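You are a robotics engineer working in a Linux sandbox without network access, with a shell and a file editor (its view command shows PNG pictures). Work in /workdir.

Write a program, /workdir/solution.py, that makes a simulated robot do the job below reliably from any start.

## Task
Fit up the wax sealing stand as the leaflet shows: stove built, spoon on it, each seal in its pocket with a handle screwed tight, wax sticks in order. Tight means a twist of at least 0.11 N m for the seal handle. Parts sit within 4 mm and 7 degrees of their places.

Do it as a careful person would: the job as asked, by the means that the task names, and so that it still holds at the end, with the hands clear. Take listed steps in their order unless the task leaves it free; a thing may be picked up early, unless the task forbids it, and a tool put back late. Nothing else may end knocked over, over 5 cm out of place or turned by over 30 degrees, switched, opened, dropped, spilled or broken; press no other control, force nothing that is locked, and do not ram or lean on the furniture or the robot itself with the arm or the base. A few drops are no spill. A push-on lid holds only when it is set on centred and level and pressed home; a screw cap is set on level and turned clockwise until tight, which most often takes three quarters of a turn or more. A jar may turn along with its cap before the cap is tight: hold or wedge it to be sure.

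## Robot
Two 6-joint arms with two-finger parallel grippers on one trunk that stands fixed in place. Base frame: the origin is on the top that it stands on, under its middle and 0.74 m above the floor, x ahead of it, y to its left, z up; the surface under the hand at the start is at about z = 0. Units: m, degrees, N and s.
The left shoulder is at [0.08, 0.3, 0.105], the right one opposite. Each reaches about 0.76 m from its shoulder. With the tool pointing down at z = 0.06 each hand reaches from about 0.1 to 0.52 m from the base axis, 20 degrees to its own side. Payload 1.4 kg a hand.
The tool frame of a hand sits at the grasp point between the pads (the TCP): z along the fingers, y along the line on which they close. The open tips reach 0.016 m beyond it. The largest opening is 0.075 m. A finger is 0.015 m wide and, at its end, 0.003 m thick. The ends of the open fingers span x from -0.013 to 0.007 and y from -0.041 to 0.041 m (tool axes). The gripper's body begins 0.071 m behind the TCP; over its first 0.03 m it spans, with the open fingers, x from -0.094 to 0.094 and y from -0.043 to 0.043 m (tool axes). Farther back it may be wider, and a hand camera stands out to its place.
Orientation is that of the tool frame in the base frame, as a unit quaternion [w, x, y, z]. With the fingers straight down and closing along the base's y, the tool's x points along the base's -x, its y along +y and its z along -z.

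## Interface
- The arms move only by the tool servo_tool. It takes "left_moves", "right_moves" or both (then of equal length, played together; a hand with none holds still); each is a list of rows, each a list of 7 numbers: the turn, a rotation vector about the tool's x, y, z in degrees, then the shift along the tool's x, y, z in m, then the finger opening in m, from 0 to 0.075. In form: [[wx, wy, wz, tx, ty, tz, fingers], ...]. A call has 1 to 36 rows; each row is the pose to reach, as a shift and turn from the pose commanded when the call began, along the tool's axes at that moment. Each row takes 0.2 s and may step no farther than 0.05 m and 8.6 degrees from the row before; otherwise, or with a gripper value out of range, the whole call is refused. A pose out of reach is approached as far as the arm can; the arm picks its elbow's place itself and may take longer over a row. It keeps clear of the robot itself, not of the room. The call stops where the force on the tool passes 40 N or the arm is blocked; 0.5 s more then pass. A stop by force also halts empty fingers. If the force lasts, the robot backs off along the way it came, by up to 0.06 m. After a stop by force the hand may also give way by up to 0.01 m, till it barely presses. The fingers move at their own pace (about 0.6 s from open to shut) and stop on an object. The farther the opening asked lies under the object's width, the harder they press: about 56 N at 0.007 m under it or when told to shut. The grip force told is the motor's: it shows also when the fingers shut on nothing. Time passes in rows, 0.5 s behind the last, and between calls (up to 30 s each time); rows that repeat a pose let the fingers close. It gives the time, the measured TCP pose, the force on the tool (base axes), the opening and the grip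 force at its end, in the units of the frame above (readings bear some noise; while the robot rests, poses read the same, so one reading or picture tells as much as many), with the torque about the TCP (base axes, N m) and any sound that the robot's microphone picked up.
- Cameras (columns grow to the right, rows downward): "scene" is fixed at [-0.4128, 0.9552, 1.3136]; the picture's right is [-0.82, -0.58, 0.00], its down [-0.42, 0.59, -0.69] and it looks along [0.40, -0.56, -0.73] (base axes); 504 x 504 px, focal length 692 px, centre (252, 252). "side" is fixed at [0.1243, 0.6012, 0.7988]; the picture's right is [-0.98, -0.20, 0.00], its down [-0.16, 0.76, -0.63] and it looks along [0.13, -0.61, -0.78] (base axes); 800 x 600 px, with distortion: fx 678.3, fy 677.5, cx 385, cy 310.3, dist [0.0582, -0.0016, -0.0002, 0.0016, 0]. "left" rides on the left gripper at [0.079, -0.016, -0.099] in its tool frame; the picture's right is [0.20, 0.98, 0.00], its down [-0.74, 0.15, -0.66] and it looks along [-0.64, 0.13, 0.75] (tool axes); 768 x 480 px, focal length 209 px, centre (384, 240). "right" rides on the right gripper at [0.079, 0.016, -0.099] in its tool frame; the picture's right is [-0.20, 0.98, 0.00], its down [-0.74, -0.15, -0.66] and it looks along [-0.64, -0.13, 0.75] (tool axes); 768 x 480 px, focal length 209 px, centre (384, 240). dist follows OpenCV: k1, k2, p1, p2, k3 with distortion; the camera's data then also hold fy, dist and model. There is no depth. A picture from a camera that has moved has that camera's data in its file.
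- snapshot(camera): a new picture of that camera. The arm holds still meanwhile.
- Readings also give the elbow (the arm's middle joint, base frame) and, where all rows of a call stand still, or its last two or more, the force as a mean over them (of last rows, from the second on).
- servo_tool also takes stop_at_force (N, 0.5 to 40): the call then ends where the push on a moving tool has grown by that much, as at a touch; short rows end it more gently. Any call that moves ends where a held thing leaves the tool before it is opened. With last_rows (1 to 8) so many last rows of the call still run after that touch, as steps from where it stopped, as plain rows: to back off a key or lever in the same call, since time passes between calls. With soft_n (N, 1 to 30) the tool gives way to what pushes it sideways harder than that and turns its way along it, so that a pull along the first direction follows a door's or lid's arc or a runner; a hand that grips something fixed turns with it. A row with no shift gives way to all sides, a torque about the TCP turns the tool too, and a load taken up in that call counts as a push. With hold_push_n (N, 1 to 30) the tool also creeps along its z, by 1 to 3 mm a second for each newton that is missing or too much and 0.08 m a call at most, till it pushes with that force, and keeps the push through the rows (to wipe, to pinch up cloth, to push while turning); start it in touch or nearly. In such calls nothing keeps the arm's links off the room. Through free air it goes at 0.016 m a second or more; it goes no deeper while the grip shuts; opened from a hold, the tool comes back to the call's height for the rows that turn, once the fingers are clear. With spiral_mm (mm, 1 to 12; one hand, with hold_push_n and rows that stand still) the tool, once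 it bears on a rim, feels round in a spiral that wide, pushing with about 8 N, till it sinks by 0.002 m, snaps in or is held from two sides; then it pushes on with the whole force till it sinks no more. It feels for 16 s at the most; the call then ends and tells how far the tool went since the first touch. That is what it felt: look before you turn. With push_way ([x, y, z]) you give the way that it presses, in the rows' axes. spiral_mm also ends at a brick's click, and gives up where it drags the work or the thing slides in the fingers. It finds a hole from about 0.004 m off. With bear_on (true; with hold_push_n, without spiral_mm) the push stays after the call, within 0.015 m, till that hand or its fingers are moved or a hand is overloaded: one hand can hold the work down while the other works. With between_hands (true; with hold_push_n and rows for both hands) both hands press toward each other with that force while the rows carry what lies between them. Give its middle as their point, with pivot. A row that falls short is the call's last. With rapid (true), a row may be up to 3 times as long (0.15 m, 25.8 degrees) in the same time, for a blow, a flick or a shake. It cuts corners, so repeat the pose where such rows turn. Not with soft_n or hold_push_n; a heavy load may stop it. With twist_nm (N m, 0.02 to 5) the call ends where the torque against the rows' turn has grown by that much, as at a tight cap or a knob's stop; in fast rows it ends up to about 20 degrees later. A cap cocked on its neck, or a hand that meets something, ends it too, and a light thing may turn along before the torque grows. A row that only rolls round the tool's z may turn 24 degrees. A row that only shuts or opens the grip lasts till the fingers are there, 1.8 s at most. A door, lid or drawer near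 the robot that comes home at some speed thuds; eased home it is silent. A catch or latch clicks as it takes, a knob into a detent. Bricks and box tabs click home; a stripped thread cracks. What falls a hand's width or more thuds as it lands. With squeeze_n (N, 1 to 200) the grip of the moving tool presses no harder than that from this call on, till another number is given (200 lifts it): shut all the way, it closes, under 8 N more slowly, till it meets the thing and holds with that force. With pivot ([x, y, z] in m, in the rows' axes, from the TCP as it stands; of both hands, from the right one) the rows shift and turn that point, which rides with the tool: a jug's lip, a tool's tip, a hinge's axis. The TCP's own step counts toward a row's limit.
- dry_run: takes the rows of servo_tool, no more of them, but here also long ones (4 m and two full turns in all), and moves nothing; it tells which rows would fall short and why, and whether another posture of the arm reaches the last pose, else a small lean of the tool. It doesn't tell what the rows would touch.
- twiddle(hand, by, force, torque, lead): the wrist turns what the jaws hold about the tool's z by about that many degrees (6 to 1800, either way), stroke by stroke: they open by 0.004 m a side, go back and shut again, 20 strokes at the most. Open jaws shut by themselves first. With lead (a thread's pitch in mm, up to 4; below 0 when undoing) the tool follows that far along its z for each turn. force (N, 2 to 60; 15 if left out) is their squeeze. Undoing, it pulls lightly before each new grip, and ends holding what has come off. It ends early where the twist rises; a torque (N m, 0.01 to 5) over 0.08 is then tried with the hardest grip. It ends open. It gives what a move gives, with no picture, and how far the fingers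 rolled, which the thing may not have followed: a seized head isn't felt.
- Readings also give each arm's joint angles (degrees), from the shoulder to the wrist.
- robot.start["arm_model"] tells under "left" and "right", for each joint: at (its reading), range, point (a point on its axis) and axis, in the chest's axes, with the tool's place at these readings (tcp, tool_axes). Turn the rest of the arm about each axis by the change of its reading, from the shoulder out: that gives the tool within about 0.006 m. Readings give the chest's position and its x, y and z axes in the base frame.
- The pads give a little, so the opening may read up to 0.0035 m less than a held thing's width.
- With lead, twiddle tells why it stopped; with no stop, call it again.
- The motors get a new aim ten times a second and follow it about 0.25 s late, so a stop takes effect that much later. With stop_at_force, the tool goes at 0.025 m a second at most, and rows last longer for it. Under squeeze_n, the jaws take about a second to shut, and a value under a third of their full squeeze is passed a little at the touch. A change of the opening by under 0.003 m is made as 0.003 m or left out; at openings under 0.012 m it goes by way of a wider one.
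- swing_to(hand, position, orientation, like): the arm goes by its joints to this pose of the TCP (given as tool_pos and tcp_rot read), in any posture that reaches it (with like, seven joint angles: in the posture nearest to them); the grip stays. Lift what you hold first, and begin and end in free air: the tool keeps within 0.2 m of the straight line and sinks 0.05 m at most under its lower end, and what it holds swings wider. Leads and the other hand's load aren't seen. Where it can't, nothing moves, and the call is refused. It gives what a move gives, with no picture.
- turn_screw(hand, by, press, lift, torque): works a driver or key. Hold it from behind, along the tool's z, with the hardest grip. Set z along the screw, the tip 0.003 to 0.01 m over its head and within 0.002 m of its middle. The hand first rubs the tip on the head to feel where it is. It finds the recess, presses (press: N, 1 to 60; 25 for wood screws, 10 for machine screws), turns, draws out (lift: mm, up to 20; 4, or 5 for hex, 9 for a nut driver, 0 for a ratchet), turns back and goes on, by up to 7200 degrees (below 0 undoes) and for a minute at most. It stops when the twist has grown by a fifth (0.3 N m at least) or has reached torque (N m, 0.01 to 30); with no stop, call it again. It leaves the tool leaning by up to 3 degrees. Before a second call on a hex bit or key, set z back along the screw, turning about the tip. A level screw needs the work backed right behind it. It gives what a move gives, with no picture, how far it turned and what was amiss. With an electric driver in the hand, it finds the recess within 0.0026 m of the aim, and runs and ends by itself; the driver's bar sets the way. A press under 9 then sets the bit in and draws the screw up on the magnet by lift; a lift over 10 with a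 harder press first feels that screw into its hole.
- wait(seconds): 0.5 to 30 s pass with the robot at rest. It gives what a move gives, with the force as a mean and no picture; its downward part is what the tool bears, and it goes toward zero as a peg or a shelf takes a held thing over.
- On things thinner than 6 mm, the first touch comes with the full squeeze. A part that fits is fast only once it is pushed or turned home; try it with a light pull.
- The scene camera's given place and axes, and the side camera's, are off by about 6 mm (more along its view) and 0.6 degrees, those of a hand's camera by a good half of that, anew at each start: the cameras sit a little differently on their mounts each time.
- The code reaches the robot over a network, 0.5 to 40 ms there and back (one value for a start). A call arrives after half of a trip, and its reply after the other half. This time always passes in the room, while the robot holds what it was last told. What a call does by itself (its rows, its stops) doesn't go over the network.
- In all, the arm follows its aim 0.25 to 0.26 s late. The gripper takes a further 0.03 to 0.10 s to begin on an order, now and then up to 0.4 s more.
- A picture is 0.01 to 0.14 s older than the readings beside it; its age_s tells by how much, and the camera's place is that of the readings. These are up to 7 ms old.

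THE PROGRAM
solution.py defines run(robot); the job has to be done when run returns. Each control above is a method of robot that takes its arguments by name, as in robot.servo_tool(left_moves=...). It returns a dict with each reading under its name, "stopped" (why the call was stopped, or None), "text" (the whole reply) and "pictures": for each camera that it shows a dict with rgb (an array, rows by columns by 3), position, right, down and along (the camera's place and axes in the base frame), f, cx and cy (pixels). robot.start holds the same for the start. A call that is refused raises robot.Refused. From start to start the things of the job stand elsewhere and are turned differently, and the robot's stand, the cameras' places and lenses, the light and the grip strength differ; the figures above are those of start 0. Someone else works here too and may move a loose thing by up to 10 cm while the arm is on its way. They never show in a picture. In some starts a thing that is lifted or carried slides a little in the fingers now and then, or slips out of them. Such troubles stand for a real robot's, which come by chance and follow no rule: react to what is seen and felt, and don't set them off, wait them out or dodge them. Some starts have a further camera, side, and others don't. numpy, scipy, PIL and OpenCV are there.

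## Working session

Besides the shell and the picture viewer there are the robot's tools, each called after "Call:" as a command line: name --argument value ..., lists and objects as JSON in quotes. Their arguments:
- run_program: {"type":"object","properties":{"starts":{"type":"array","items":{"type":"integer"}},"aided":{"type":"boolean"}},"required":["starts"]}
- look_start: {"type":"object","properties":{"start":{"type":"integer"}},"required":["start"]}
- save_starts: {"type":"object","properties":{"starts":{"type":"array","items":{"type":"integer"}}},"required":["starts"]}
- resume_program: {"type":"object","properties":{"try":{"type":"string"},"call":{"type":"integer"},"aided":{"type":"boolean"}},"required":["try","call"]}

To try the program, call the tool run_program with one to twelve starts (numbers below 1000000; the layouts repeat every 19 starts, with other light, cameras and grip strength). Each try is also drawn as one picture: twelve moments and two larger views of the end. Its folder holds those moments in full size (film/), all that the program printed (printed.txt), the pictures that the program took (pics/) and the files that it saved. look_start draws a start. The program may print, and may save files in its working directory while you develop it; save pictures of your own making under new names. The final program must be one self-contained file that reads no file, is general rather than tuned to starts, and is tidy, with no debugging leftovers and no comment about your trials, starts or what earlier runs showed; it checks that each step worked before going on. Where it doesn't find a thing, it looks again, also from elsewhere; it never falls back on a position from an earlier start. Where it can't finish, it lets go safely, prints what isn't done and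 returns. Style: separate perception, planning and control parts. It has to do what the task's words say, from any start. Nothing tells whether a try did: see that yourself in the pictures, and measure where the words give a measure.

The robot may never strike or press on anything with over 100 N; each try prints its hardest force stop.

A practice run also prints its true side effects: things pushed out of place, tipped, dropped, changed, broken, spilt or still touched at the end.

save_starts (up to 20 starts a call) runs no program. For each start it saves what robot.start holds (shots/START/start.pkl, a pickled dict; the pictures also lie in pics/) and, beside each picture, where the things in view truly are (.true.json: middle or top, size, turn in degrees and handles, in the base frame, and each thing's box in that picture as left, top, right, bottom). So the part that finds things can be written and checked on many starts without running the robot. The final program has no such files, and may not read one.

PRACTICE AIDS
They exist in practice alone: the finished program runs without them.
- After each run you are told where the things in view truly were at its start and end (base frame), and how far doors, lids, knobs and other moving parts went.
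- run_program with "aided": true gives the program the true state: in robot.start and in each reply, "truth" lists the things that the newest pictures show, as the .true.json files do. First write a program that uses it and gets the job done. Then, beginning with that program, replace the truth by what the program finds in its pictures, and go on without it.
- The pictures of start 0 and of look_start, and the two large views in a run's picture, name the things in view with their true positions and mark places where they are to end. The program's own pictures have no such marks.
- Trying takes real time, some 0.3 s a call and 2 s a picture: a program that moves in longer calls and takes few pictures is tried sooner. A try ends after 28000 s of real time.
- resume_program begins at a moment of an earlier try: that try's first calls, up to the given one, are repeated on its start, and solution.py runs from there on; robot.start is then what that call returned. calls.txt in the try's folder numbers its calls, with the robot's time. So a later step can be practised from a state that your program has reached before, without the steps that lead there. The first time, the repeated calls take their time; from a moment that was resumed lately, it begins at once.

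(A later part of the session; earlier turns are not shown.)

```bash
cd /workdir; cat src/20_picture.py src/30_fit.py src/35_scene.py
```

```text
# ====================================================================================================== perception

class Picture:
    """A hand camera's picture, with the camera's pose in the cell and in the tool."""

    def __init__(self, data, mount, opening):
        self.rgb = cv2.GaussianBlur(data['rgb'].astype(np.float32), (0, 0), 0.6)
        self.focal, self.centre = data['f'], np.array([data['cx'], data['cy']]) - 0.5
        self.size = np.array(self.rgb.shape[1::-1])
        self.mount, self.opening, self.pose = mount, opening, None
        self.blueness = (self.rgb[..., 2] - self.rgb[..., 0]) / (self.rgb.mean(2) + 10)
        self.brightness = np.log(self.rgb[..., 0] + self.rgb[..., 1] + 16)
        self.hand = np.zeros(self.rgb.shape[:2], np.uint8)
        for side, hull in itertools.product((-1, 1), FINGER_HULLS):
            self.fill(self.hand, self.project(on_finger(hull, side, opening), mount))
        body = np.array(list(itertools.product((-0.08, 0.0), (-0.06, 0.06), (-0.064, -0.1))))
        self.fill(self.hand, self.project(body, mount))
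        self.free = cv2.erode(1 - self.hand, np.ones((9, 9)))

    @staticmethod
    def fill(mask, pixels):
        corners = np.clip(pixels * 16, -1e6, 1e6).round().astype(np.int32)
        cv2.fillConvexPoly(mask, cv2.convexHull(corners), 1, shift=4)

    def project(self, points, pose=None):
        pose = self.pose if pose is None else pose
        local = (points - pose[:3, 3]) @ pose[:3, :3]
        return self.focal * local[..., :2] / np.maximum(local[..., 2:], 1e-3) + self.centre

    def silhouette(self, bodies, pose=None):
        """The mask of the pixels that shapes at poses cover."""
        pose = self.pose if pose is None else pose
        mask = np.zeros_like(self.hand)
        for shape, place in bodies:
            for solid in shape.solids:
                corners = carry(place, solid.rings.reshape(-1, 3))
                if ((corners - pose[:3, 3]) @ pose[:3, 2]).max() > 0.01:
                    self.fill(mask, self.project(corners, pose))
        return mask

    def rays(self, pixels):
        return np.c_[(pixels - self.centre) / self.focal, np.ones(len(pixels))]

    def on_level(self, pixels, z):
        """Where the rays through pixels meet a level plane."""
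        rays = self.rays(pixels) @ self.pose[:3, :3].T
        return self.pose[:3, 3] + rays * (z - self.pose[2, 3]) / np.minimum(rays[:, 2:], -1e-3)

    def within(self, mask, pixels):
        index = pixels.round().astype(int)
        inside = ((index > 4) & (index < self.size - 5)).all(1)
        inside[inside] = mask[index[inside, 1], index[inside, 0]] > 0
        return inside

    def edge_frames(self, points, directions, pose):
        """Pixels of edge points, the edges' directions in the picture, and pixels per metre along them."""
        pixels = self.project(points, pose)
        tangents = (self.project(points + 1e-4 * directions, pose) - pixels) / 1e-4
        return pixels, unit(tangents), np.linalg.norm(tangents, axis=1)

    def misfit(self, pose, points, seen, normals):
        """Pixel distances of points from their seen edges, and how a nudge of the camera changes them."""
        offsets = points - pose[:3, 3]
        local = offsets @ pose[:3, :3]
        plane = local[:, :2] / local[:, 2:]
        slope = np.c_[normals, -np.sum(normals * plane, 1)] * (self.focal / local[:, 2:]) @ pose[:3, :3].T
        return np.sum((self.focal * plane + self.centre - seen) * normals, 1), -np.c_[slope, np.cross(offsets, slope)]


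def normals_of(tangents):
    return np.c_[tangents[:, 1], -tangents[:, 0]]


def profiles(image, pixels, tangents, across, along=(-0.8, 0.0, 0.8)):
    """The image's values across edges, averaged along them: edge x place x channel."""
    along = np.broadcast_to(along, (len(pixels), np.shape(along)[-1]))
    places = (pixels[:, None, None] + tangents[:, None, None] * along[:, :, None, None]
              + normals_of(tangents)[:, None, None] * across[:, None]).astype(np.float32)
    values = cv2.remap(image, places.reshape(len(pixels), -1, 2), None, cv2.INTER_LINEAR, None, cv2.BORDER_REPLICATE)
    return values.reshape(places.shape[:3] + (-1,)).mean(1)


def peaks(places, strengths):
    """Place and height of each row's peak; the height is 0 where the row only rises toward an end."""
    k = np.clip(strengths.argmax(1), 1, strengths.shape[1] - 2)
    before, top, after = (strengths[np.arange(len(k)), k + i] for i in (-1, 0, 1))
    fraction = np.clip(0.5 * (before - after) / np.minimum(before - 2 * top + after, -1e-9), -1, 1)
    return places[k] + fraction * (places[1] - places[0]), np.where(top >= np.maximum(before, after), top, 0)


def find_steps(image, pixels, tangents, reach, relative=True):
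    """The strongest colour step across each predicted edge: its pixel and its strength."""
    across = np.arange(-reach - 1, reach + 1.01, 0.5)
    values = profiles(image, pixels, tangents, across)
    steps = np.linalg.norm(values[:, 2:] - values[:, :-2], axis=2)
    offsets, strengths = peaks(across[1:-1], steps / (values.mean((1, 2))[:, None] + 15) if relative else steps)
    return pixels + normals_of(tangents) * offsets[:, None], strengths


def find_lines(image, pixels, tangents, reach, lengths):
    """The brightest thin line across each predicted one: its pixel and its strength."""
    across = np.arange(-reach - 2.5, reach + 2.51, 0.5)
    values = profiles(image, pixels, tangents, across, np.outer(lengths, np.linspace(-0.5, 0.5, 11)))[..., 0]
    left, right = values[:, 4:-4] - values[:, :-8], values[:, 4:-4] - values[:, 8:]
    offsets, strengths = peaks(across[4:-4], 0.5 * np.minimum(left, right) + 0.25 * (left + right))
    return pixels + normals_of(tangents) * offsets[:, None], strengths


def robust_weights(errors, reach):
    scale = max(reach, 0.4)
    return 1 / (1 + (errors / scale) ** 2) ** (2 if scale < 1 else 1) / max(scale, 0.6) ** 2


def fit_mount(pictures, mount):
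    """Where the camera truly sits in the tool, from the outlines of the open fingers."""
    outlines = [along_edges(on_finger(FINGER_OUTLINE, side, pictures[0].opening)[::side], 0.003, False, 0.0005)
                for side in (-1, 1)]
    points, directions = (np.vstack(column) for column in zip(*outlines))
    mean = np.mean([picture.rgb for picture in pictures], 0)
    picture = pictures[0]

    def contrast(pose):
        pixels, tangents, _ = picture.edge_frames(points, directions, pose)
        values = profiles(mean, pixels, tangents, np.array([-2.5, 2.5]), [0.0])
        return np.minimum(np.linalg.norm(values[:, 0] - values[:, 1], axis=1), 30).sum()

    spread = np.linspace(-0.008, 0.008, 9)
    mount = max((shifted(mount, step) for step in itertools.product(spread, spread, 1.2 * spread)), key=contrast)
    for reach in (4, 3, 2, 2):
        pixels, tangents, _ = picture.edge_frames(points, directions, mount)
        seen, strengths = find_steps(mean, pixels, tangents, reach)
        for _ in range(3):
            errors, slopes = picture.misfit(mount, points, seen, normals_of(tangents))
            weighted = slopes[:, :3].T * (robust_weights(errors, reach / 4) * (strengths > 0.04))
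            mount = shifted(mount, -np.linalg.solve(weighted @ slopes[:, :3] + 1e4 * np.eye(3), weighted @ errors))
    return mount


class Landmarks:
    """The edges of the stand and the board and the board's grid lines, by which pictures are located.
    The stand is loose on the board, so its x, y and turn are estimated along with each picture."""

    OPENING, RIM, BORDER, LINE = range(4)

    def __init__(self):
        groups = [(along_edges(at_height(corners, STAND_TOP), 0.004), self.OPENING) for corners in OPENINGS]
        groups.append((along_edges(at_height(STAND, STAND_TOP), 0.008, margin=0.01), self.RIM))
        groups.append((along_edges(at_height(BOARD, BOARD_TOP), 0.012), self.BORDER))
        xs, ys = np.arange(-0.21, 0.1, GRID), np.arange(-0.36, 0.37, GRID)
        lines = [[(x, ys[0]), (x, ys[-1])] for x in xs] + [[(xs[0], y), (xs[-1], y)] for y in ys]
        groups += [(along_edges(at_height(line, BOARD_TOP), GRID, False), self.LINE) for line in lines]
        self.points, self.directions = (np.vstack([group[0][i] for group in groups]) for i in (0, 1))
        self.kinds = np.concatenate([np.full(len(group[0][0]), group[1]) for group in groups])
        self.stand, self.stand_doubt = np.zeros(3), np.zeros((3, 3))

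    def doubt_stand(self, shift):
        self.stand_doubt = self.stand_doubt + np.diag([shift, shift, shift / 0.1]) ** 2

    def placed(self, stand):
        return np.where(self.kinds[:, None] <= self.RIM, carry(level_frame(*stand), self.points), self.points)

    def match(self, picture, pose, stand, reach, bare, mat):
        """Which landmarks are in view, the pixels where they are seen, their normals, and whether they were found."""
        points, kinds = self.placed(stand), self.kinds
        pixels, tangents, scale = picture.edge_frames(points, self.directions, pose)
        rays = points - pose[:3, 3]
        distance = np.linalg.norm(rays, axis=1)
        crossing = pose[:3, 3] + rays * (STAND_TOP - pose[2, 3]) / np.minimum(rays[:, 2:], -1e-3)
        behind = (np.abs(carry(inv(level_frame(*stand)), [crossing, points])[..., :2]) < STAND[0]).all(2).any(0)
        across = np.cross(self.directions, Z)
        spacing = np.abs(np.sum((picture.project(points + GRID * across, pose) - pixels) * normals_of(tangents), 1))
        usable = (picture.within(bare, pixels) & (rays @ pose[:3, 2] > 0.02) & (distance < 0.4)
                  & (-rays[:, 2] > 0.2 * distance) & ~(behind & (kinds >= self.BORDER))
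                  & ((kinds != self.RIM) | (np.sum(rays * across, 1) > 0))
                  & ((kinds != self.LINE) | (picture.within(mat, pixels) & (spacing > max(8, 2 * reach)))))
        seen, found = pixels.copy(), np.zeros(len(points), bool)
        chosen = usable & (kinds <= self.RIM)
        if chosen.any():
            seen[chosen], strengths = find_steps(picture.rgb, pixels[chosen], tangents[chosen], reach)
            found[chosen] = strengths > 0.08
        chosen = usable & (kinds == self.BORDER)
        if chosen.any():
            seen[chosen], strengths = find_steps(picture.blueness, pixels[chosen], tangents[chosen], reach, False)
            found[chosen] = strengths > 0.04
        chosen = usable & (kinds == self.LINE)
        if chosen.any():
            seen[chosen], strengths = find_lines(picture.brightness, pixels[chosen], tangents[chosen], reach,
                                                 0.75 * GRID * scale[chosen])
            found[chosen] = (strengths > 0.006) & (strengths < 0.2)
        return usable, seen[usable], normals_of(tangents[usable]), found[usable]

    def locate(self, picture, guess, covariance, bodies):
        """The step from the guess to the camera's pose and the information on it; None if too few landmarks agree."""
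        bare = picture.free & cv2.erode(1 - picture.silhouette(bodies, guess), np.ones((7, 7)))
        mat = cv2.erode((picture.blueness > 0.12).astype(np.uint8), np.ones((7, 7)))
        self.doubt_stand(0.0001)
        covariance = block_diag(covariance, self.stand_doubt)
        stiffness, draws = np.linalg.inv(covariance), np.random.default_rng(0)
        vague = np.diag(covariance) @ np.repeat([1, 0.04, 0.5, 0], [3, 3, 2, 1]) > 0.004 ** 2
        results = []
        for attempt in range(12 if vague else 1):
            step = draws.multivariate_normal(np.zeros(9), covariance) * (attempt > 0)
            for reach in (8, 6, 4, 3, 3) if vague else (5, 3, 2):
                usable, seen, normals, found = self.match(picture, nudged(guess, step[:6]), self.stand + step[6:],
                                                          reach, bare, mat)
                for scale in (reach / 2, reach / 4, reach / 6):
                    points, kinds = self.placed(self.stand + step[6:])[usable], self.kinds[usable]
                    errors, slopes = picture.misfit(nudged(guess, step[:6]), points, seen, normals)
                    by_stand = -np.c_[slopes[:, :2], np.cross(points, slopes[:, :3])[:, 2]]
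                    slopes = np.c_[slopes, by_stand * (kinds[:, None] <= self.RIM)]
                    weighted = slopes.T * (robust_weights(errors, scale) * found / 4)
                    information = weighted @ slopes
                    step = step - np.linalg.solve(information + stiffness, weighted @ errors + stiffness @ step)
            counts = np.bincount(kinds[found & (np.abs(errors) < 0.7)], minlength=4)
            results.append((counts @ [2, 2, 2, 1] - 2 * step @ stiffness @ step, step, information + stiffness, counts))
        _, step, information, picture.counts = max(results, key=lambda result: result[0])
        if picture.counts.sum() < 30:
            return None
        left = np.linalg.inv(information)
        self.stand, self.stand_doubt = self.stand + step[6:], left[6:, 6:]
        return step[:6], np.linalg.inv(left[:6, :6]) - stiffness[:6, :6]

    @staticmethod
    def search(picture, guess, spread):
        """A rough camera pose, from the patches of brown stand and blue board alone."""
        pixels = np.mgrid[0:picture.size[0]:9, 0:picture.size[1]:9].reshape(2, -1).T
        rays = picture.rays(pixels)
        keep = picture.within(picture.free, pixels) & (unit(rays) @ guess[2, :3] < -0.35)
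        rays, blueness = rays[keep], picture.blueness[pixels[keep, 1], pixels[keep, 0]]
        blue, brown = blueness > 0.1, blueness < -0.3

        def agreement(step):
            pose = nudged(guess, step)
            directions = rays @ pose[:3, :3].T
            slopes = directions[:, :2] / directions[:, 2:]
            top, foot = (pose[:2, 3] + slopes * (z - pose[2, 3]) for z in (STAND_TOP, BOARD_TOP))
            stand = (np.abs(top) < STAND[0]).all(1) | (np.abs(foot) < STAND[0]).all(1)
            board = ((foot < BOARD[0]) & (foot > BOARD[2])).all(1) & ~stand
            return (np.sum(board == blue) + np.sum(stand == brown)) / (2 * len(rays))

        draws, mean, covariance = np.random.default_rng(0), np.zeros(6), np.diag(np.square(spread))
        for _ in range(14):
            steps = draws.multivariate_normal(mean, covariance, 250)
            scores = np.array([agreement(step) - 0.001 * np.sum((step / spread) ** 2) for step in steps])
            elite = steps[np.argsort(-scores)[:30]]
            mean, covariance = elite.mean(0), 0.25 * covariance + np.cov(elite.T)
        return nudged(guess, mean), agreement(mean)


def doubt(shift, turn, axes=np.eye(3), lever=(0, 0, 0)):
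    """A pose's covariance from spreads (m, degrees) along axes, turning about a point at lever from its origin."""
    turns = axes * rad(turn)
    root = np.block([[axes * shift, np.cross(lever, turns.T).T], [np.zeros((3, 3)), turns]])
    return root @ root.T


def match_edges(shape, pose, picture, camera, reach, screens):
    """A shape's edge points in view, the pixels where they are seen, their normals and their strengths."""
    points, directions = shape.outline(carry(inv(pose), camera[:3, 3]))
    outer = carry(pose, points)
    pixels, tangents, _ = picture.edge_frames(outer, directions @ pose[:3, :3].T, camera)
    shown = picture.within(picture.free, pixels) & ((outer - camera[:3, 3]) @ camera[:3, 2] > 0.02)
    for screen, place in screens:
        if shown.any():
            shown[shown] = ~screen.crosses(carry(inv(place), outer[shown]), carry(inv(place), camera[:3, 3]))
    if not shown.any():
        return points[shown], pixels[shown], pixels[shown], np.zeros(0)
    seen, strengths = find_steps(picture.rgb, pixels[shown], tangents[shown], reach)
    return points[shown], seen, normals_of(tangents[shown]), strengths


@dataclass
class Fit:
    pose: np.ndarray
    covariance: np.ndarray
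    count: int      # edge points in view
    support: float  # the share of them that the pictures bear out


def fit_shape(shape, guess, covariance, views, screens=(), reaches=(4, 3, 2, 1.5)):
    """Fit a shape's edges to views, given as pictures with camera poses; screens are shapes that may hide it."""
    stiffness, pose = np.linalg.inv(covariance), guess
    for reach in reaches:
        matches = [match_edges(shape, pose, picture, camera, reach, screens) for picture, camera in views]
        strengths = np.concatenate([match[3] for match in matches])
        for scale in (reach / 2, reach / 3, reach / 4):
            errors, slopes = zip(*[picture.misfit(camera, carry(pose, points), seen, normals)
                                   for (picture, camera), (points, seen, normals, _) in zip(views, matches)])
            errors, slopes = np.concatenate(errors), -np.vstack(slopes)[:, :3]
            levers = np.vstack([match[0] for match in matches]) @ pose[:3, :3].T
            slopes = np.c_[slopes, np.cross(levers, slopes)]
            weighted = slopes.T * (robust_weights(errors, scale) * np.clip(strengths / 0.15 - 0.3, 0, 1) / 6)
            information = weighted @ slopes + stiffness
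            pose = nudged(pose, -np.linalg.solve(information, weighted @ errors + stiffness @ gap(pose, guess)))
    borne_out = np.clip(strengths / 0.1 - 0.4, 0, 1) * np.exp(-(errors / 0.9) ** 2)
    return Fit(pose, np.linalg.inv(information), len(errors), borne_out.sum() / (len(errors) + 3))


def fit_in_hand(shape, pose, picture):
    """A held part's pose in the tool; it may have slid or turned between the pads."""
    views, lever = [(picture, picture.mount)], -pose[:3, 3]
    return fit_shape(shape, pose, doubt([0.0007, 0.0003, 0.0007], [0.5, 1.5, 0.5], lever=lever), views)


class Scene:
    """Where everything is believed to be."""

    def __init__(self):
        self.landmarks = Landmarks()
        self.leaflet, self.robot = np.eye(4), frame(np.r_[-STAND_AHEAD, 0])
        self.parts = []

    @property
    def stand(self):
        return level_frame(*self.landmarks.stand)

    def pose(self, part):
        return self.stand @ part.pose if part.seated else part.pose

    def loose(self, without=()):
        """The shapes and poses of the parts that lie or sit somewhere."""
        return [(part.kind.shape, self.pose(part)) for part in self.parts if part.pose is not None and part not in without]

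    def bodies(self, without=()):
        return [(BOARD_SHAPE, np.eye(4)), (STAND_SHAPE, self.stand), (LEAFLET_SHAPE, self.leaflet),
                (ROBOT_SHAPE, self.robot)] + self.loose(without)

    def screens(self, part):
        """What may hide a part from the camera."""
        place = self.pose(part)[:3, 3]
        near = [body for body in self.loose([part]) if np.linalg.norm(body[1][:3, 3] - place) < 0.13]
        return [(BOARD_SHAPE, np.eye(4)), (STAND_SHAPE, self.stand)] + near

    def track(self, part, pictures):
        """Refine a loose part's pose from pictures; whether they show it there."""
        lever = part.pose[:3, :3] @ part.kind.middle
        axes = spin(Z, heading(part.pose[:3, 2] + 0.1 * part.pose[:3, 0]))
        covariance = doubt([0.003, 0.003, 0.0005], [0.3, 1, 4], axes, lever)
        fit = fit_shape(part.kind.shape, part.pose, covariance, [(p, p.pose) for p in pictures], self.screens(part))
        part.pose = fit.pose
        return fit
```

```bash
cd /workdir; cat src/40_kin.py src/45_plan.py
```

```text
# ======================================================================================================== planning

class Kinematics:
    """One arm's joints as the robot reads them. Joint vectors hold the six moving joints, in radians."""

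    MOVING = [0, 1, 3, 4, 5, 6]
    UPRIGHT = rad([0, 0, 90, 90, 90, 0])

    def __init__(self, model, chest):
        self.limits = rad(model['range'])[self.MOVING].T
        self.rest = rad(model['at'])[self.MOVING]
        self.points = np.array(model['point'])[self.MOVING] + chest
        self.axes = unit(np.array(model['axis'])[self.MOVING])
        self.tool = frame(np.add(model['tcp'], chest), Rotation.from_matrix(np.transpose(model['tool_axes'])).as_matrix())
        tool, points, axes = self.forward(self.UPRIGHT)
        self.base, self.shoulder = points[0, :2], np.array([points[1, 0] - points[0, 0], points[1, 2]])
        self.signs = np.round([axes[0, 2], axes[4, 0], axes[5, 2]])
        forearm = points[3] - points[2]
        self.upper, self.fore = np.linalg.norm(points[2] - points[1]), np.linalg.norm(forearm)
        self.bend = np.arctan2(forearm[2], forearm[0])
        self.limits[0, 2] = max(self.limits[0, 2], self.bend + rad(10))
        self.neck = points[3, 2] - points[4, 2]
        self.wrist = carry(inv(tool), [points[5, 0], points[5, 1], points[4, 2]])

    def forward(self, joints):
        """The tool's pose, and a point on and the direction of each joint's axis."""
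        moved, points, axes = np.eye(4), [], []
        for point, axis, angle in zip(self.points, self.axes, (joints - self.rest).T):
            moved = moved @ frame(point, spin(axis, angle)) @ frame(-point)
            points.append(carry(moved, point))
            axes.append(moved[..., :3, :3] @ axis)
        return moved @ self.tool, np.array(points), np.array(axes)

    def inverse(self, poses):
        """Joint vectors for tool poses (NaN beyond reach), and the frames of the wrist's middle link."""
        wrist = poses[..., :3, :3] @ self.wrist + poses[..., :3, 3]
        azimuth = heading(wrist[..., :2] - self.base)
        local = spin(Z, -azimuth) @ poses[..., :3, :3]
        pitch = np.arctan2(local[..., 0, 2], -local[..., 2, 2])
        lean = np.arcsin(np.clip(local[..., 1, 2], -1, 1))
        roll = heading((spin(X, -lean) @ spin(Y, pitch) @ local)[..., :, 0] * -1)
        out = np.linalg.norm(wrist[..., :2] - self.base, axis=-1) - self.neck * np.sin(pitch) - self.shoulder[0]
        up = wrist[..., 2] + self.neck * np.cos(pitch) - self.shoulder[1]
        with np.errstate(invalid='ignore'):
            elbow = np.arccos((out ** 2 + up ** 2 - self.upper ** 2 - self.fore ** 2) / (2 * self.upper * self.fore))
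        shoulder = np.arctan2(out, up) - np.arctan2(self.fore * np.sin(elbow), self.upper + self.fore * np.cos(elbow))
        joints = np.stack([self.signs[0] * azimuth, shoulder, elbow + self.bend,
                           np.pi - pitch - shoulder - elbow - self.bend,
                           np.pi / 2 + self.signs[1] * lean, self.signs[2] * roll], -1)
        return joints, frame(wrist, spin(Z, azimuth) @ spin(Y, -pitch))

    def room(self, joints):
        """How far the joint nearest to a limit is from it; negative out of reach."""
        return np.nan_to_num(np.minimum(joints - self.limits[0], self.limits[1] - joints).min(-1), nan=-1.0)

    def strain(self, joints):
        """How awkward a posture is: near its limits, stretched out, or with the wrist bent."""
        near = np.clip(1 - np.minimum(joints - self.limits[0], self.limits[1] - joints) / rad(20), 0, 1)
        pitch = np.pi - joints[..., 1:4].sum(-1)
        return (np.sum(near ** 2, -1) + 0.5 * np.cos(joints[..., 2] / 2) ** 2 + 0.5 * (pitch - rad(15)) ** 2
                + 0.5 * (joints[..., 4] - np.pi / 2) ** 2 + 0.05 * joints[..., 5] ** 2)

    def loads(self, joints):
        """The torques that the arm's own weight puts on its joints."""
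        _, shoulder, elbow, wrist, lean, _ = np.moveaxis(joints, -1, 0)
        hand = 1.4 * np.sin(shoulder + elbow + wrist)
        forearm = hand + 19 * self.fore * np.sin(shoulder + elbow - self.bend)
        upper = forearm + 31 * self.upper * np.sin(shoulder)
        return np.stack([0 * hand, upper, forearm, hand, 0.4 * np.cos(lean), 0 * hand], -1)


class Calibration:
    """A Kalman filter on how the tool's true pose in the cell follows from an arm's joint readings."""

    BASE, OFFSETS, TOOL, SAG, LOCAL = (slice(i, i + 6) for i in range(0, 30, 6))
    SPREAD = np.r_[0.08, 0.1, 0.005, rad([0.5, 1, 0.5]), rad([1, 1, 1, 1.5, 2, 3]), [0.0015] * 3, rad([0.5] * 3),
                   rad([0, 0.05, 0.1, 0.3, 0.8, 0]), [0.0007] * 3, rad([0.17] * 3)]
    PLAY = rad([0.17, 0.03, 0.03, 0.06, 0.12, 0.11])
    SIGHT = np.diag(np.r_[[0.0002] * 3, rad([0.05] * 3)] ** 2)

    def __init__(self, kinematics, stand):
        self.kinematics = kinematics
        self.state, self.covariance = np.zeros(30), np.diag(self.SPREAD ** 2)
        self.state[:2], self.state[self.SAG][3] = kinematics.base - stand, rad(0.5)

    def ends(self, state):
        """The frames before the first joint and behind the last."""
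        base = nudged(np.eye(4), state[self.BASE]) @ frame(np.r_[-self.kinematics.base, 0])
        return base, nudged(np.eye(4), state[self.TOOL])

    def predict(self, joints, slack, state=None):
        state = self.state if state is None else state
        joints = joints + state[self.OFFSETS] + state[self.SAG] * self.kinematics.loads(joints) - self.PLAY * slack
        base, tool = self.ends(state)
        return nudged(base @ self.kinematics.forward(joints)[0] @ tool, state[self.LOCAL])

    def joints_for(self, poses):
        """The readings at which the tool has these poses, play aside, and the wrist link's frames."""
        base, tool = self.ends(self.state)
        local = self.state[self.LOCAL]
        poses = frame(poses[..., :3, 3] - local[:3], rot(-local[3:]) @ poses[..., :3, :3])
        joints, links = self.kinematics.inverse(inv(base) @ poses @ inv(tool))
        joints = joints - self.state[self.OFFSETS]
        return joints - self.state[self.SAG] * self.kinematics.loads(joints), base @ links

    def travel(self, change):
        """What holds only near the last picture fades as the joints move."""
        fade = np.ones(30)
        fade[self.LOCAL] = np.exp(-np.linalg.norm(change) / rad(40) - 0.05)
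        self.state = self.state * fade
        self.covariance = self.covariance * np.outer(fade, fade) + np.diag((1 - fade ** 2) * self.SPREAD ** 2)

    def expect(self, joints, slack, mount):
        """The camera's expected pose, how it depends on the state, and its covariance."""
        camera = self.predict(joints, slack) @ mount
        slopes = np.array([gap(self.predict(joints, slack, self.state + step) @ mount, camera)
                           for step in 1e-5 * np.eye(30)]).T / 1e-5
        return camera, slopes, slopes @ self.covariance @ slopes.T + self.SIGHT

    def learn(self, slopes, covariance, step, information):
        """Take in a picture that moved the camera's expected pose by step, given this information on it."""
        gain = self.covariance @ slopes.T @ np.linalg.inv(covariance)
        left = np.linalg.inv(np.linalg.inv(covariance) + information)
        self.state = self.state + gain @ step
        self.covariance = self.covariance - gain @ (covariance - left) @ gain.T


class Relief:
    """The height of everything over the table, widened by a series of margins."""

    CORNER, SIZE = np.array([-0.6, -0.7]), np.array([1000, 1400])  # a pixel is a millimetre
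    MARGINS = np.array([0, 1, 2, 3, 4, 6, 9, 13, 20])

    def __init__(self, bodies):
        pieces = [carry(pose, solid.rings[k:k + 2].reshape(-1, 3)) for shape, pose in bodies
                  for solid in shape.solids for k in range(len(solid.rings) - 1)]
        heights = np.zeros(self.SIZE, np.float32)
        for piece in sorted(pieces, key=lambda piece: piece[:, 2].max()):
            hull = cv2.convexHull((16000 * (piece[:, :2] - self.CORNER)[:, ::-1]).astype(np.int32))
            cv2.fillConvexPoly(heights, hull, float(piece[:, 2].max()), shift=4)
        layers = []
        for margin in range(self.MARGINS[-1] + 1):
            if margin in self.MARGINS:
                layers.append(heights)
            heights = cv2.dilate(heights, cv2.getStructuringElement((cv2.MORPH_CROSS, cv2.MORPH_RECT)[margin % 2], (3, 3)))
        self.layers = np.stack(layers, -1)

    def clearance(self, points, drop=0.0):
        """How far each set of points, lowered by drop, is sideways from whatever is higher; negative inside things."""
        index = np.clip((1000 * (points[..., :2] - self.CORNER)).round().astype(int), 0, self.SIZE - 1)
        free = self.layers[index[..., 0], index[..., 1]] <= points[..., 2:] - drop
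        return 1e-3 * np.r_[-1, self.MARGINS][free.all(-2).sum(-1)]

    def tightness(self, tools, links, openings, drop=0.0, wanted=0.0):
        """How hemmed in the hand is: 0 with room to spare, 1 in touch."""
        fingers = np.concatenate([on_finger(FINGER, side, 0) + side * np.multiply.outer(openings, Y / 2)[..., None, :]
                                  for side in (-1, 1)], -2)
        fingers = carry(tools, fingers)
        tips = np.tile(FINGER[:, 2] > -0.005, 2)
        groups = [(fingers[:, tips], -0.003, 0.006), (fingers[:, ~tips], -0.001, 0.009),
                  (carry(tools, HAND), 0.006, 0.02), (carry(links, WRIST), 0.01, 0.02)]
        return np.max([1 - self.clearance(points, low + drop) / max(room, wanted) for points, low, room in groups], 0).clip(0)


def backed(tools, distance):
    """Tool poses drawn back upward, in the plane of the pads."""
    closing = tools[..., :3, 1]
    return shifted(tools, distance * unit(Z - closing * closing[..., 2:]))


def rate(arm, tools, openings, relief, drop=0.0):
    """The cost of each tool pose for an arm; infinite where it is out of reach or too tight."""
    shape, tools = tools.shape[:-2], tools.reshape(-1, 4, 4)
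    openings = np.broadcast_to(openings, shape).ravel()
    joints, links = arm.calibration.joints_for(tools)
    costs = np.full(len(tools), np.inf)
    for chunk in np.array_split(np.flatnonzero(arm.kinematics.room(joints) > rad(3)), len(tools) // 500 + 1):
        tightness = relief.tightness(tools[chunk], links[chunk], openings[chunk], drop)
        costs[chunk] = np.where(tightness < 0.7, 4 * tightness ** 2 + arm.kinematics.strain(joints[chunk]), np.inf)
    return costs.reshape(shape)


def joint_steps(start, end):
    count = int(np.abs((end - start) / rad([4, 4, 4, 6, 6, 7])).max()) + 1
    return np.linspace(start, end, count + 1)[1:]


def plan_route(arm, goal, opening, relief):
    """A path of joint vectors to a goal that rises from the shoulder as far as needed to pass over everything."""
    back, routes = -np.eye(6)[1], []
    for up, down in itertools.product(rad([0, 5, 10, 16, 24, 34]), repeat=2):
        legs = [joint_steps(*ends) for ends in zip([arm.joints, arm.joints + up * back, goal + down * back],
                                                   [arm.joints + up * back, goal + down * back, goal])]
        path = np.vstack(legs)
        fine = np.vstack([path, (path[1:] + path[:-1]) / 2])
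        crossing = np.vstack([legs[1], (legs[1] + np.vstack([legs[0][-1:], legs[1][:-1]])) / 2])
        cost = 0.03 * len(path) + 100 * (arm.kinematics.room(path).min() < 0)
        for joints, drop, wanted, weight in (fine, 0.0, 0.006, 20), (crossing, 0.02, 0.02, 2):
            tools = arm.calibration.predict(joints, 0)
            tightness = relief.tightness(tools, arm.calibration.joints_for(tools)[1], opening, drop, wanted)
            if arm.load:
                corners = carry(tools @ arm.load.pose, arm.load.part.kind.shape.corners)
                tightness = np.maximum(tightness, 1 - relief.clearance(corners, drop) / wanted)
            cost += weight * np.sum(tightness ** 4)
        routes.append((cost, path))
    return min(routes, key=lambda route: route[0])[1]


HOVER, FINGER_ROOM = 0.03, 0.006


@dataclass
class Plan:
    cost: float
    arm: 'Arm'
    grasp: np.ndarray   # the tool's pose in the part
    width: float
    target: np.ndarray  # the part's pose at the end


def rate_grasps(arm, tools, widths, relief):
    """The cost of gripping or letting go at tool poses, with the way in from above."""
    above = arm.calibration.joints_for(backed(tools, HOVER))[0]
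    costs = np.where(arm.kinematics.room(above) > rad(2), arm.kinematics.strain(above), np.inf)
    costs += np.where(np.abs(tools[..., 2, 1]) < 0.7, 3 * tools[..., 2, 1] ** 2, np.inf)
    usable = np.isfinite(costs)
    costs[usable] += rate(arm, tools[usable], np.broadcast_to(widths, usable.shape)[usable] + 2 * FINGER_ROOM, relief)
    return costs


def plan_move(arms, kind, pose, targets, relief):
    """The best arm, grasp and target to take a part from its pose to one of the targets; None if there is none."""
    plans = []
    for arm in arms:
        taking = rate_grasps(arm, pose @ kind.grasps.tools, kind.grasps.widths, relief) + kind.grasps.costs
        grasps, taking = kind.grasps[np.isfinite(taking)], taking[np.isfinite(taking)]
        costs = taking + rate_grasps(arm, targets[:, None] @ grasps.tools, grasps.widths, relief)
        if np.isfinite(costs).any():
            target, k = np.unravel_index(costs.argmin(), costs.shape)
            plans.append(Plan(costs.min(), arm, grasps.tools[k], grasps.widths[k], targets[target]))
    return min(plans, key=lambda plan: plan.cost, default=None)


def plan_staging(arms, kind, pose, targets, relief):
    """A move to a free spot on the board from which the part can go to a target; None if there is none."""
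    spots = frame([(x, y, BOARD_TOP) for x in np.arange(-0.18, 0.07, 0.04) for y in np.arange(-0.34, 0.35, 0.04)])
    spots = (spots[:, None] @ turns(12) @ kind.rests[0]).reshape(-1, 4, 4)
    corners = carry(spots, kind.shape.corners)
    on_board = ((corners[..., :2] < BOARD[0]) & (corners[..., :2] > BOARD[2])).all((1, 2))
    spots = spots[on_board & (relief.clearance(np.maximum(corners * [1, 1, 0], corners * [1, 1, 0] + 0.012 * Z)) >= 0.02)]
    onward = np.full(len(spots), np.inf)
    for arm in arms:
        setting = rate_grasps(arm, targets[:, None] @ kind.grasps.tools, kind.grasps.widths, relief).min(0)
        upward = (kind.rests[0] @ kind.grasps.tools)[:, 2, 2] < -0.5
        grasps, setting = kind.grasps[np.isfinite(setting) & upward], setting[np.isfinite(setting) & upward]
        taking = rate_grasps(arm, spots[:, None] @ grasps.tools, grasps.widths, relief)
        onward = np.minimum(onward, (taking + setting + grasps.costs).min(1, initial=np.inf))
    order = np.argsort(onward)[:np.isfinite(onward).sum()]
    for count in (20, 100, 500):
        places = (spots[order[:count], None] @ kind.symmetry).reshape(-1, 4, 4)
        plan = plan_move(arms, kind, pose, places, relief) if len(places) else None
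        if plan:
            return plan
    return None


def plan_lead(arm, seat, target, relief):
    """The direction in which the held part is best slid into its seat."""
    leads = carry(frame(rotation=(arm.scene.stand @ seat.pose)[:3, :3]), spin(Z, rad(seat.leads))[:, :, 0])
    tools = np.array([feeling_pose(target, seat, lead, 0, 0, 1) for lead in leads]) @ inv(arm.load.pose)
    costs = rate(arm, np.stack([tools, shifted(tools, 0.012 * Z)]), arm.opening, relief).sum(0)
    return leads[np.argsort(costs)[:max(1, np.isfinite(costs).sum())]]


def feeling_pose(target, seat, lead, ahead, height, lean):
    """The part's pose at the mouth of its seat: ahead along the lead, at a height, and at a share of its tilt."""
    mouth = target[:3, 3] + (seat.depth + height) * Z + ahead * lead
    return frame(mouth, rot(np.cross(Z, lead) * seat.tilt * lean) @ target[:3, :3])


def plan_view(arms, point, distance, earlier, relief):
    """The arm and tool pose for a good picture of a point, taken from elsewhere than the earlier eyes."""
    yaws, pitches = (grid.ravel() for grid in np.meshgrid(rad(np.arange(0, 360, 15)), rad([-20, -10, 0, 10, 20, 30, 40])))
    tools = np.vstack([tool_pose(point, yaws, pitches) @ frame((0, 0, -distance * share)) for share in (1, 1.5)])
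    options = []
    for rank, arm in enumerate(arms):
        eyes = carry(tools, arm.mount[:3, 3])
        sights = unit(eyes - point)
        costs = rate(arm, tools, FULL_OPENING, relief, 0.015) + 0.4 * rank + np.repeat([0, 0.5], len(yaws))
        costs += 2 * (1 - sights[:, 2]) + 3 * STAND_SHAPE.solids[0].crosses(eyes, point + 0.005 * Z)
        costs += sum(2 * np.exp(-(angle_between(sights, eye - point) / rad(25)) ** 2) for eye in earlier)
        options.append((costs.min(), arm, tools[costs.argmin()]))
    cost, arm, tool = min(options, key=lambda option: option[0])
    return (arm, tool) if np.isfinite(cost) else (None, None)


def plan_strokes(arms, axis, relief):
    """The arm and the longest clockwise arc of tool poses around a handle that stands at the pose axis."""
    best = (0, None, None)
    grasps = pinches(raised(0.055), 0.026, 0.008, 0.004, (10, 20, 30, 40))
    for arm, grasp in itertools.product(arms, grasps.tools):
        back = heading(arm.calibration.state[:2] - axis[:2, 3]) - heading(axis[:3, 0])
        tools = axis @ turns(48, back)[::-1] @ grasp
        costs = rate(arm, tools, 0.026 + 2 * FINGER_ROOM, relief)
        for first, count in itertools.product(range(48), range(5, 22)):
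            arc = np.arange(first, min(first + count, 48))
            merit = len(arc) - 5 * costs[arc].mean()
            if best[1] is None and np.isfinite(merit) or merit > best[0] and best[1]:
                best = (merit, arm, inv(axis) @ tools[arc])
    return best[1:]
```

```bash
cd /workdir; cat src/60_arm.py src/70_skills.py
```

```text
# ========================================================================================================= control

class Trouble(Exception):
    """A step did not go as planned."""


@dataclass
class Load:
    part: Part
    pose: np.ndarray  # in the tool


def between(start, end, step, turn):
    """Poses on the straight way from start to end, the end included."""
    change = gap(end, start)
    count = int(max(np.linalg.norm(change[:3]) / step, np.linalg.norm(change[3:]) / turn)) + 1
    return [nudged(start, change * k / count) for k in range(1, count + 1)]


class Arm:
    """One arm: it moves the tool to true poses in the cell, and calibrates itself with each picture."""

    # The joints are springs toward their aims, with a friction that grows with their load.
    STIFFNESS, FRICTION, LOAD_FRICTION = np.array([80, 80, 80, 10, 10, 10]), [0.35, 0.27, 0.33, 0.05, 0.08, 0.07], 0.165
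    DAMPING = np.array([0, 0, 0, 0.8, 0.8, 0.8])  # in rows: how much longer the wrist takes to follow
    LONGEST_ROW, WIDEST_ROW, MOST_ROWS, CALMING_ROWS = 0.048, rad(8.3), 36, 3

    def __init__(self, robot, side, scene):
        self.robot, self.side, self.scene = robot, side, scene
        start = robot.start
        self.kinematics = Kinematics(start['arm_model'][side], start['chest position'])
        self.calibration = Calibration(self.kinematics, STAND_AHEAD)
        self.joints, self.slack = self.kinematics.rest, np.zeros(6)
        self.read(start)
        self.aim, self.bias, self.fingers = self.joints, np.zeros(6), FULL_OPENING
        axes = np.transpose([start['pictures'][side][key] for key in ('right', 'down', 'along')])
        self.mount = frame([0.0789, 0.016 if side == 'right' else -0.016, -0.0991],
                           rot(rotvec(self.kinematics.tool[:3, :3].T @ axes)))
        self.picture, self.load = None, None

    # ---- readings

    def read(self, reply):
        turn = Rotation.from_quat(np.roll(reply[self.side + '_tcp_rot'], -1)).as_matrix()
        joints = self.kinematics.inverse(frame(reply[self.side + '_tool_pos'], turn))[0]
        self.calibration.travel(joints - self.joints)
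        self.joints = joints
        self.opening, self.force, self.moment = (np.array(reply[f'{self.side}_{key}'])
                                                 for key in ('opening', 'force', 'moment'))

    @property
    def tool(self):
        return self.calibration.predict(self.joints, self.slack)

    @property
    def held(self):
        """The pose of the part in the hand."""
        return self.tool @ self.load.pose

    # ---- pictures

    def snap(self):
        return Picture(self.robot.snapshot(camera=self.side)['pictures'][self.side], self.mount, self.opening)

    def look(self, picture=None):
        """Take a picture, find where it was taken from, and learn from that."""
        picture = picture or self.snap()
        guess, slopes, covariance = self.calibration.expect(self.joints, self.slack, self.mount)
        bodies = self.scene.loose() + ([(self.load.part.kind.shape, self.held)] if self.load else [])
        found = self.scene.landmarks.locate(picture, guess, covariance, bodies)
        if found:
            self.calibration.learn(slopes, covariance, *found)
        picture.located, picture.pose = bool(found), nudged(guess, found[0]) if found else guess
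        self.picture = picture
        return picture

    def find_stand(self):
        """Tie the arm to the cell by a first picture of the stand."""
        picture = self.snap()
        self.mount = picture.mount = fit_mount([picture], self.mount)
        guess, slopes, covariance = self.calibration.expect(self.joints, self.slack, self.mount)
        pose, agreement = Landmarks.search(picture, guess, np.sqrt(np.diag(covariance)))
        if agreement < 0.8:
            return False
        information = np.diag(np.r_[[0.005] * 3, rad([1.2] * 3)] ** -2)
        step = np.linalg.solve(np.linalg.inv(covariance) + information, information @ gap(pose, guess))
        self.calibration.learn(slopes, covariance, step, information)
        return self.look(picture).located

    # ---- motion

    def lag(self, joints, torques=0):
        """How far a moving joint trails its aim."""
        return (self.FRICTION + self.LOAD_FRICTION * np.abs(self.kinematics.loads(joints) - torques)) / self.STIFFNESS

    def path_of(self, tools):
        path = self.calibration.joints_for(tools)[0]
        if self.kinematics.room(path).min() < 0:
            raise Trouble('a pose is out of reach')
        return path

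    def aims_for(self, start, path, torques):
        """Aims that lead the joints along a path and exert torques, in spite of friction, play and damping."""
        aims, at = [], start
        path, torques = (np.concatenate([values, [values[-1]] * self.CALMING_ROWS]) for values in (path, torques))
        speeds = np.gradient(np.vstack([start, path]), axis=0)[1:]
        for joints, speed, torque in zip(path, speeds, torques):
            moving = np.abs(joints - at) > rad(0.08)
            self.slack, at = np.where(moving, np.sign(joints - at), self.slack), np.where(moving, joints, at)
            lead = (self.lag(joints, torque) + self.calibration.PLAY) * self.slack + self.DAMPING * speed
            aims.append(at + lead + torque / self.STIFFNESS + self.bias)
        return aims

    def send(self, aims, **options):
        """Play joint aims as rows; returns the reply of the last call."""
        poses, steps = [self.kinematics.forward(self.aim)[0]], [self.aim]
        for aim in aims:
            count = len(between(poses[-1], self.kinematics.forward(aim)[0], 0.9 * self.LONGEST_ROW, 0.9 * self.WIDEST_ROW))
            for step in np.linspace(steps[-1], aim, count + 1)[1:]:
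                steps.append(step)
                poses.append(self.kinematics.forward(step)[0])
        for first in range(0, len(poses) - 1, self.MOST_ROWS):
            rows = inv(poses[first]) @ np.array(poses[first + 1:first + 1 + self.MOST_ROWS])
            rows = np.c_[deg(rotvec(rows[:, :3, :3])), rows[:, :3, 3], np.full(len(rows), self.fingers)]
            reply = self.robot.servo_tool(**{self.side + '_moves': rows.tolist()}, **options)
            self.read(reply)
            self.aim = steps[first + len(rows)]
            if reply['stopped']:
                self.aim = self.joints + self.bias + self.lag(self.joints) * self.slack
                raise Trouble(reply['stopped'])
        return reply

    def follow(self, path):
        """Move through free air along joint vectors, easing into the last."""
        start = self.joints - self.calibration.PLAY * self.slack
        before = path[-2] if len(path) > 1 else start
        path = np.vstack([path[:-1], before + np.outer([0.7, 1.0], path[-1] - before)])
        reply = self.send(self.aims_for(start, path, 0 * path))
        surplus = self.aim - self.joints - self.lag(self.joints) * self.slack - self.bias
        self.bias = self.bias + np.where(np.abs(self.joints - start) > rad(0.4), 0.6, 0.3) * surplus.clip(-0.02, 0.02)
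        return reply

    def line(self, *poses, step=0.02, turn=rad(5)):
        """Move the tool in straight lines through poses."""
        way = [self.tool]
        for pose in poses:
            way += between(way[-1], pose, step, turn)
        return self.follow(self.path_of(np.array(way[1:])))

    def travel(self, tool):
        """Move to a tool pose over whatever stands in the way."""
        return self.follow(plan_route(self, self.path_of(tool), self.fingers, Relief(self.scene.bodies())))

    def settle(self, goal, tolerance):
        """Bring the tool to the pose that goal() gives, by eye."""
        for _ in range(3):
            self.line(goal())
            self.look()
            if np.linalg.norm(gap(self.tool, goal())[:3]) < tolerance:
                break

    def press(self, stroke, point):
        """Move in touch. The stroke lists tool poses, each with the force to exert at a point of the tool."""
        poses, forces = (np.array(column) for column in zip(*stroke))
        path = self.path_of(poses)
        tools, points, axes = self.kinematics.forward(path)
        torques = np.sum(np.cross(axes, carry(tools, point) - points) * forces, -1).T
        return self.send(self.aims_for(path[0], path[1:], torques[1:]))

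    def grip(self, opening, squeeze=200):
        self.fingers = float(np.clip(opening, 0, FULL_OPENING))
        return self.send([self.aim], squeeze_n=squeeze)


def ramp(*stages):
    """A stroke through stages, each a tool pose, a force, and the number of rows that lead to it."""
    stroke = [stages[0][:2]]
    for (start, before, _), (end, after, rows) in zip(stages, stages[1:]):
        stroke += [(nudged(start, gap(end, start) * share), before + (after - before) * share)
                   for share in np.arange(1, rows + 1) / rows]
    return stroke


class Worker:
    """The two arms, one at work and one parked, and what they can do with a part."""

    PUSH = 2.0  # N: enough to feel a part into its seat, too little to shove the stand

    def __init__(self, robot, scene):
        self.scene = scene
        self.arms = [Arm(robot, side, scene) for side in ('right', 'left')]

    # ---- getting about

    def park(self, arm):
        outward = np.sign(arm.kinematics.base[1]) * rad(12)
        place = np.r_[arm.kinematics.base, 0.2] + 0.24 * spin(Z, outward) @ X
        goal = arm.kinematics.inverse(tool_pose(place, outward, rad(25)))[0]
        if np.abs(goal - arm.joints).max() > rad(5):
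            arm.follow(plan_route(arm, goal, arm.fingers, Relief(self.scene.bodies())))

    def use(self, arm):
        if arm is not self.arms[0]:
            self.park(self.arms[0])
            self.arms.reverse()

    def get_bearings(self):
        """Have each arm find the stand and calibrate itself on it."""
        for arm in self.arms:
            arm.follow(joint_steps(arm.joints, arm.joints - rad([0, 16, -6, 0, 0, 0])))
        for arm in self.arms[::-1]:
            side = np.sign(arm.kinematics.base[1])

            def move(x, y, z, roll, pitch):
                yaw = heading(np.array([x, side * y]) - arm.calibration.state[:2]) + side * rad(roll)
                arm.follow(joint_steps(arm.joints, arm.path_of(tool_pose((x, side * y, z), yaw, rad(pitch)))))

            for view in (-0.06, 0.13, 0.17, 10, 10), (-0.09, 0.05, 0.18, 20, 15), (-0.08, 0.2, 0.18, -20, 15):
                move(*view)
                if arm.find_stand():
                    break
            else:
                raise Trouble('the stand is not in sight')
            for view in (-0.05, 0.05, 0.15, 40, 25), (-0.11, 0.08, 0.15, -20, 10), (-0.04, 0.11, 0.15, 10, 25):
                move(*view)
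                arm.look()
            self.scene.robot = frame(np.r_[arm.calibration.state[:2] - arm.kinematics.base, 0])
            if arm is not self.arms[0]:
                self.park(arm)

    def view(self, point, distance, earlier=()):
        """A picture of a point, from elsewhere than the earlier pictures; None if no arm gets there."""
        arm, tool = plan_view(self.arms, point, distance, [picture.pose[:3, 3] for picture in earlier],
                              Relief(self.scene.bodies()))
        if arm is None:
            return None
        self.use(arm)
        arm.fingers = FULL_OPENING
        arm.travel(tool)
        return arm.look()

    # ---- taking and letting go

    def pick(self, part, plan):
        arm, pictures = plan.arm, []
        self.use(arm)
        arm.fingers = min(plan.width + 2 * FINGER_ROOM, FULL_OPENING)
        arm.travel(backed(part.pose @ plan.grasp, HOVER))
        for height in (HOVER, 0.012, 0, 0, 0):
            if pictures:
                arm.line(backed(part.pose @ plan.grasp, height))
            pictures.append(arm.look())
            before = part.pose
            fit = self.scene.track(part, pictures)
            miss = gap(arm.tool, backed(part.pose @ plan.grasp, height))
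            log('  pick', height, fmt(miss), 'fit', fmt(gap(part.pose, before)), fit.count, '%.2f' % fit.support, pictures[-1].counts)
            if fit.support < 0.3:
                arm.line(backed(arm.tool, HOVER - height))
                part.pose = None
                raise Trouble(f'the {part.kind.name} is not where it was')
            if height == 0 and np.linalg.norm(miss[:3]) < 0.0016:
                break
        arm.grip(0, part.kind.squeeze)
        arm.load = Load(part, inv(arm.tool) @ part.pose)
        arm.load.pose[1, 3] -= carry(arm.load.pose, plan.grasp[:3, 3])[1]
        part.pose = None
        log('  gripped', arm.opening, plan.width)
        if not -0.0045 < arm.opening - plan.width < 0.002:
            self.let_go(arm)
            raise Trouble(f'the {part.kind.name} is not gripped as planned')
        self.regard(arm)
        arm.line(backed(arm.tool, 0.008), backed(arm.tool, HOVER), step=0.008)
        self.regard(arm)

    def regard(self, arm):
        """See how the part sits in the fingers now."""
        picture, load = arm.look(), arm.load
        fit = fit_in_hand(load.part.kind.shape, load.pose, picture)
        log('   in hand', fmt(gap(fit.pose, load.pose)), fit.count, '%.2f' % fit.support)
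        load.pose = fit.pose

    def let_go(self, arm):
        """Open the fingers and back off; returns pictures of the part from both places."""
        part, part.pose = arm.load.part, arm.held
        arm.load = None
        arm.grip(min(arm.opening + 0.002 + 2 * FINGER_ROOM, FULL_OPENING))
        pictures = [arm.look()]
        self.back_off(arm)
        return pictures + [arm.look()]

    @staticmethod
    def back_off(arm):
        for height in (HOVER, 0.02, 0.01):
            if arm.kinematics.room(arm.calibration.joints_for(backed(arm.tool, height))[0]) > 0:
                return arm.line(backed(arm.tool, height), step=0.008)

    def set_down(self, arm, target):
        """Put the held part on the ground at a pose."""
        arm.travel(backed(target @ inv(arm.load.pose), 0.015))
        self.regard(arm)
        tool, grip = target @ inv(arm.load.pose), np.zeros(3)
        arm.press(ramp((arm.tool, 0 * Z, 0), (shifted(tool, 0.003 * Z), 0 * Z, 3), (tool, -Z, 3), (tool, 0 * Z, 1)), grip)
        return self.let_go(arm)

    # ---- fitting

    def insert(self, arm, seat, turn):
        """Feel the held part into its seat: leaning, so that its low edge dips in, sliding it home, then upright."""
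        def tool(ahead, height, lean):
            return feeling_pose(self.scene.stand @ seat.pose @ turn, seat, lead, ahead, height, lean) @ inv(arm.load.pose)

        leads = plan_lead(arm, seat, self.scene.stand @ seat.pose @ turn, Relief(self.scene.bodies()))
        back, push = -0.002 * bool(seat.tilt), -self.PUSH * Z
        for attempt in range(4):
            lead = leads[attempt % len(leads)]
            clear = 0.003 + np.abs(np.sin(seat.tilt)) * np.abs(arm.load.part.kind.shape.solids[0].rings[0]).max()
            if attempt:
                arm.line(tool(back, clear + 0.006, 1))
            else:
                arm.travel(tool(back, clear + 0.008, 1))
            self.regard(arm)
            arm.settle(lambda: tool(back, clear, 1), 0.0016 if seat.tilt else 0.001)
            log('  hover', deg(heading(lead)).round(), fmt(gap(arm.tool, tool(back, clear, 1))), arm.picture.counts, self.scene.landmarks.stand * 1e3)
            slide, foot = self.PUSH * lead * bool(seat.tilt), arm.load.pose[:3, 3]
            stages = [(arm.tool, 0 * Z, 0), (tool(back, 0, 1), 0 * Z, 2), (tool(back, 0, 1), push, 2)]
            if seat.tilt:
                stages += [(tool(0.0005, -0.001, 1), push + slide, 6), (tool(0.0005, -0.003, 0), push + slide / 3, 6)]
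            arm.press(ramp(*stages, (tool(0, -min(seat.depth, 0.006), 0), push, 3)), foot)
            self.scene.landmarks.doubt_stand(0.001)
            self.regard(arm)
            log('  felt', fmt(gap(arm.tool, tool(0, 0, 0))), arm.force, self.scene.landmarks.stand * 1e3)
            if gap(arm.tool, tool(0, 0, 0))[2] < -min(0.0025, seat.depth / 2):
                arm.press(ramp((arm.tool, push, 0), (tool(0, -seat.depth, 0), push, 2 + int(seat.depth / 0.004))), foot)
                arm.look()
                log('  down', fmt(gap(arm.tool, tool(0, 0, 0))), arm.force, self.scene.landmarks.stand * 1e3)
                arm.press(ramp((arm.tool, push, 0), (arm.tool, 0 * Z, 2)), foot)
                return
            arm.press(ramp((arm.tool, push, 0), (arm.tool, 0 * Z, 1), (shifted(arm.tool, 0.008 * Z), 0 * Z, 3)), foot)
        raise Trouble(f'the {arm.load.part.kind.name} does not go in')

    def tighten(self, handle):
        """Screw a handle down stroke by stroke. The light grip slips before the thread can be overloaded."""
        arm, arc = plan_strokes(self.arms, self.scene.pose(handle), Relief(self.scene.bodies([handle])))
        if arm is None:
            raise Trouble('no arm can turn the handle')
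        self.use(arm)
        opening, angle = 0.026 + 2 * FINGER_ROOM, rad(7.5) * (len(arc) - 1)
        arm.fingers = opening
        arm.travel(backed(self.scene.pose(handle) @ arc[0], 0.025))
        arm.look()
        log('  strokes', arm.side, len(arc), deg(arm.path_of(self.scene.pose(handle) @ arc[[0, -1]])).round().tolist())
        bulb, twists = carry(inv(arc[0]), 0.055 * Z), []
        for stroke in range(int(6 * 2 * np.pi / angle)):
            arm.settle(lambda: self.scene.pose(handle) @ arc[0], 0.0025) if not stroke else arm.look()
            miss = gap(arm.tool, self.scene.pose(handle) @ arc[0])
            arm.grip(0, 25)
            arm.press([(tool, -Z) for tool in self.scene.pose(handle) @ arc], bulb)
            twists.append(arm.moment[2])
            log('   stroke', stroke, fmt(miss), arm.opening, '%.2f' % twists[-1], self.scene.landmarks.stand * 1e3, true_at(handle, self.scene))
            arm.grip(opening)
            self.scene.landmarks.doubt_stand(0.0003)
            if twists[-1] - np.median(twists) > 0.13:
                break
            handle.pose = shifted(handle.pose, -PITCH * angle / (2 * np.pi) * Z)
            arm.follow(arm.path_of(self.scene.pose(handle) @ arc[-2::-1]))
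        self.back_off(arm)
```

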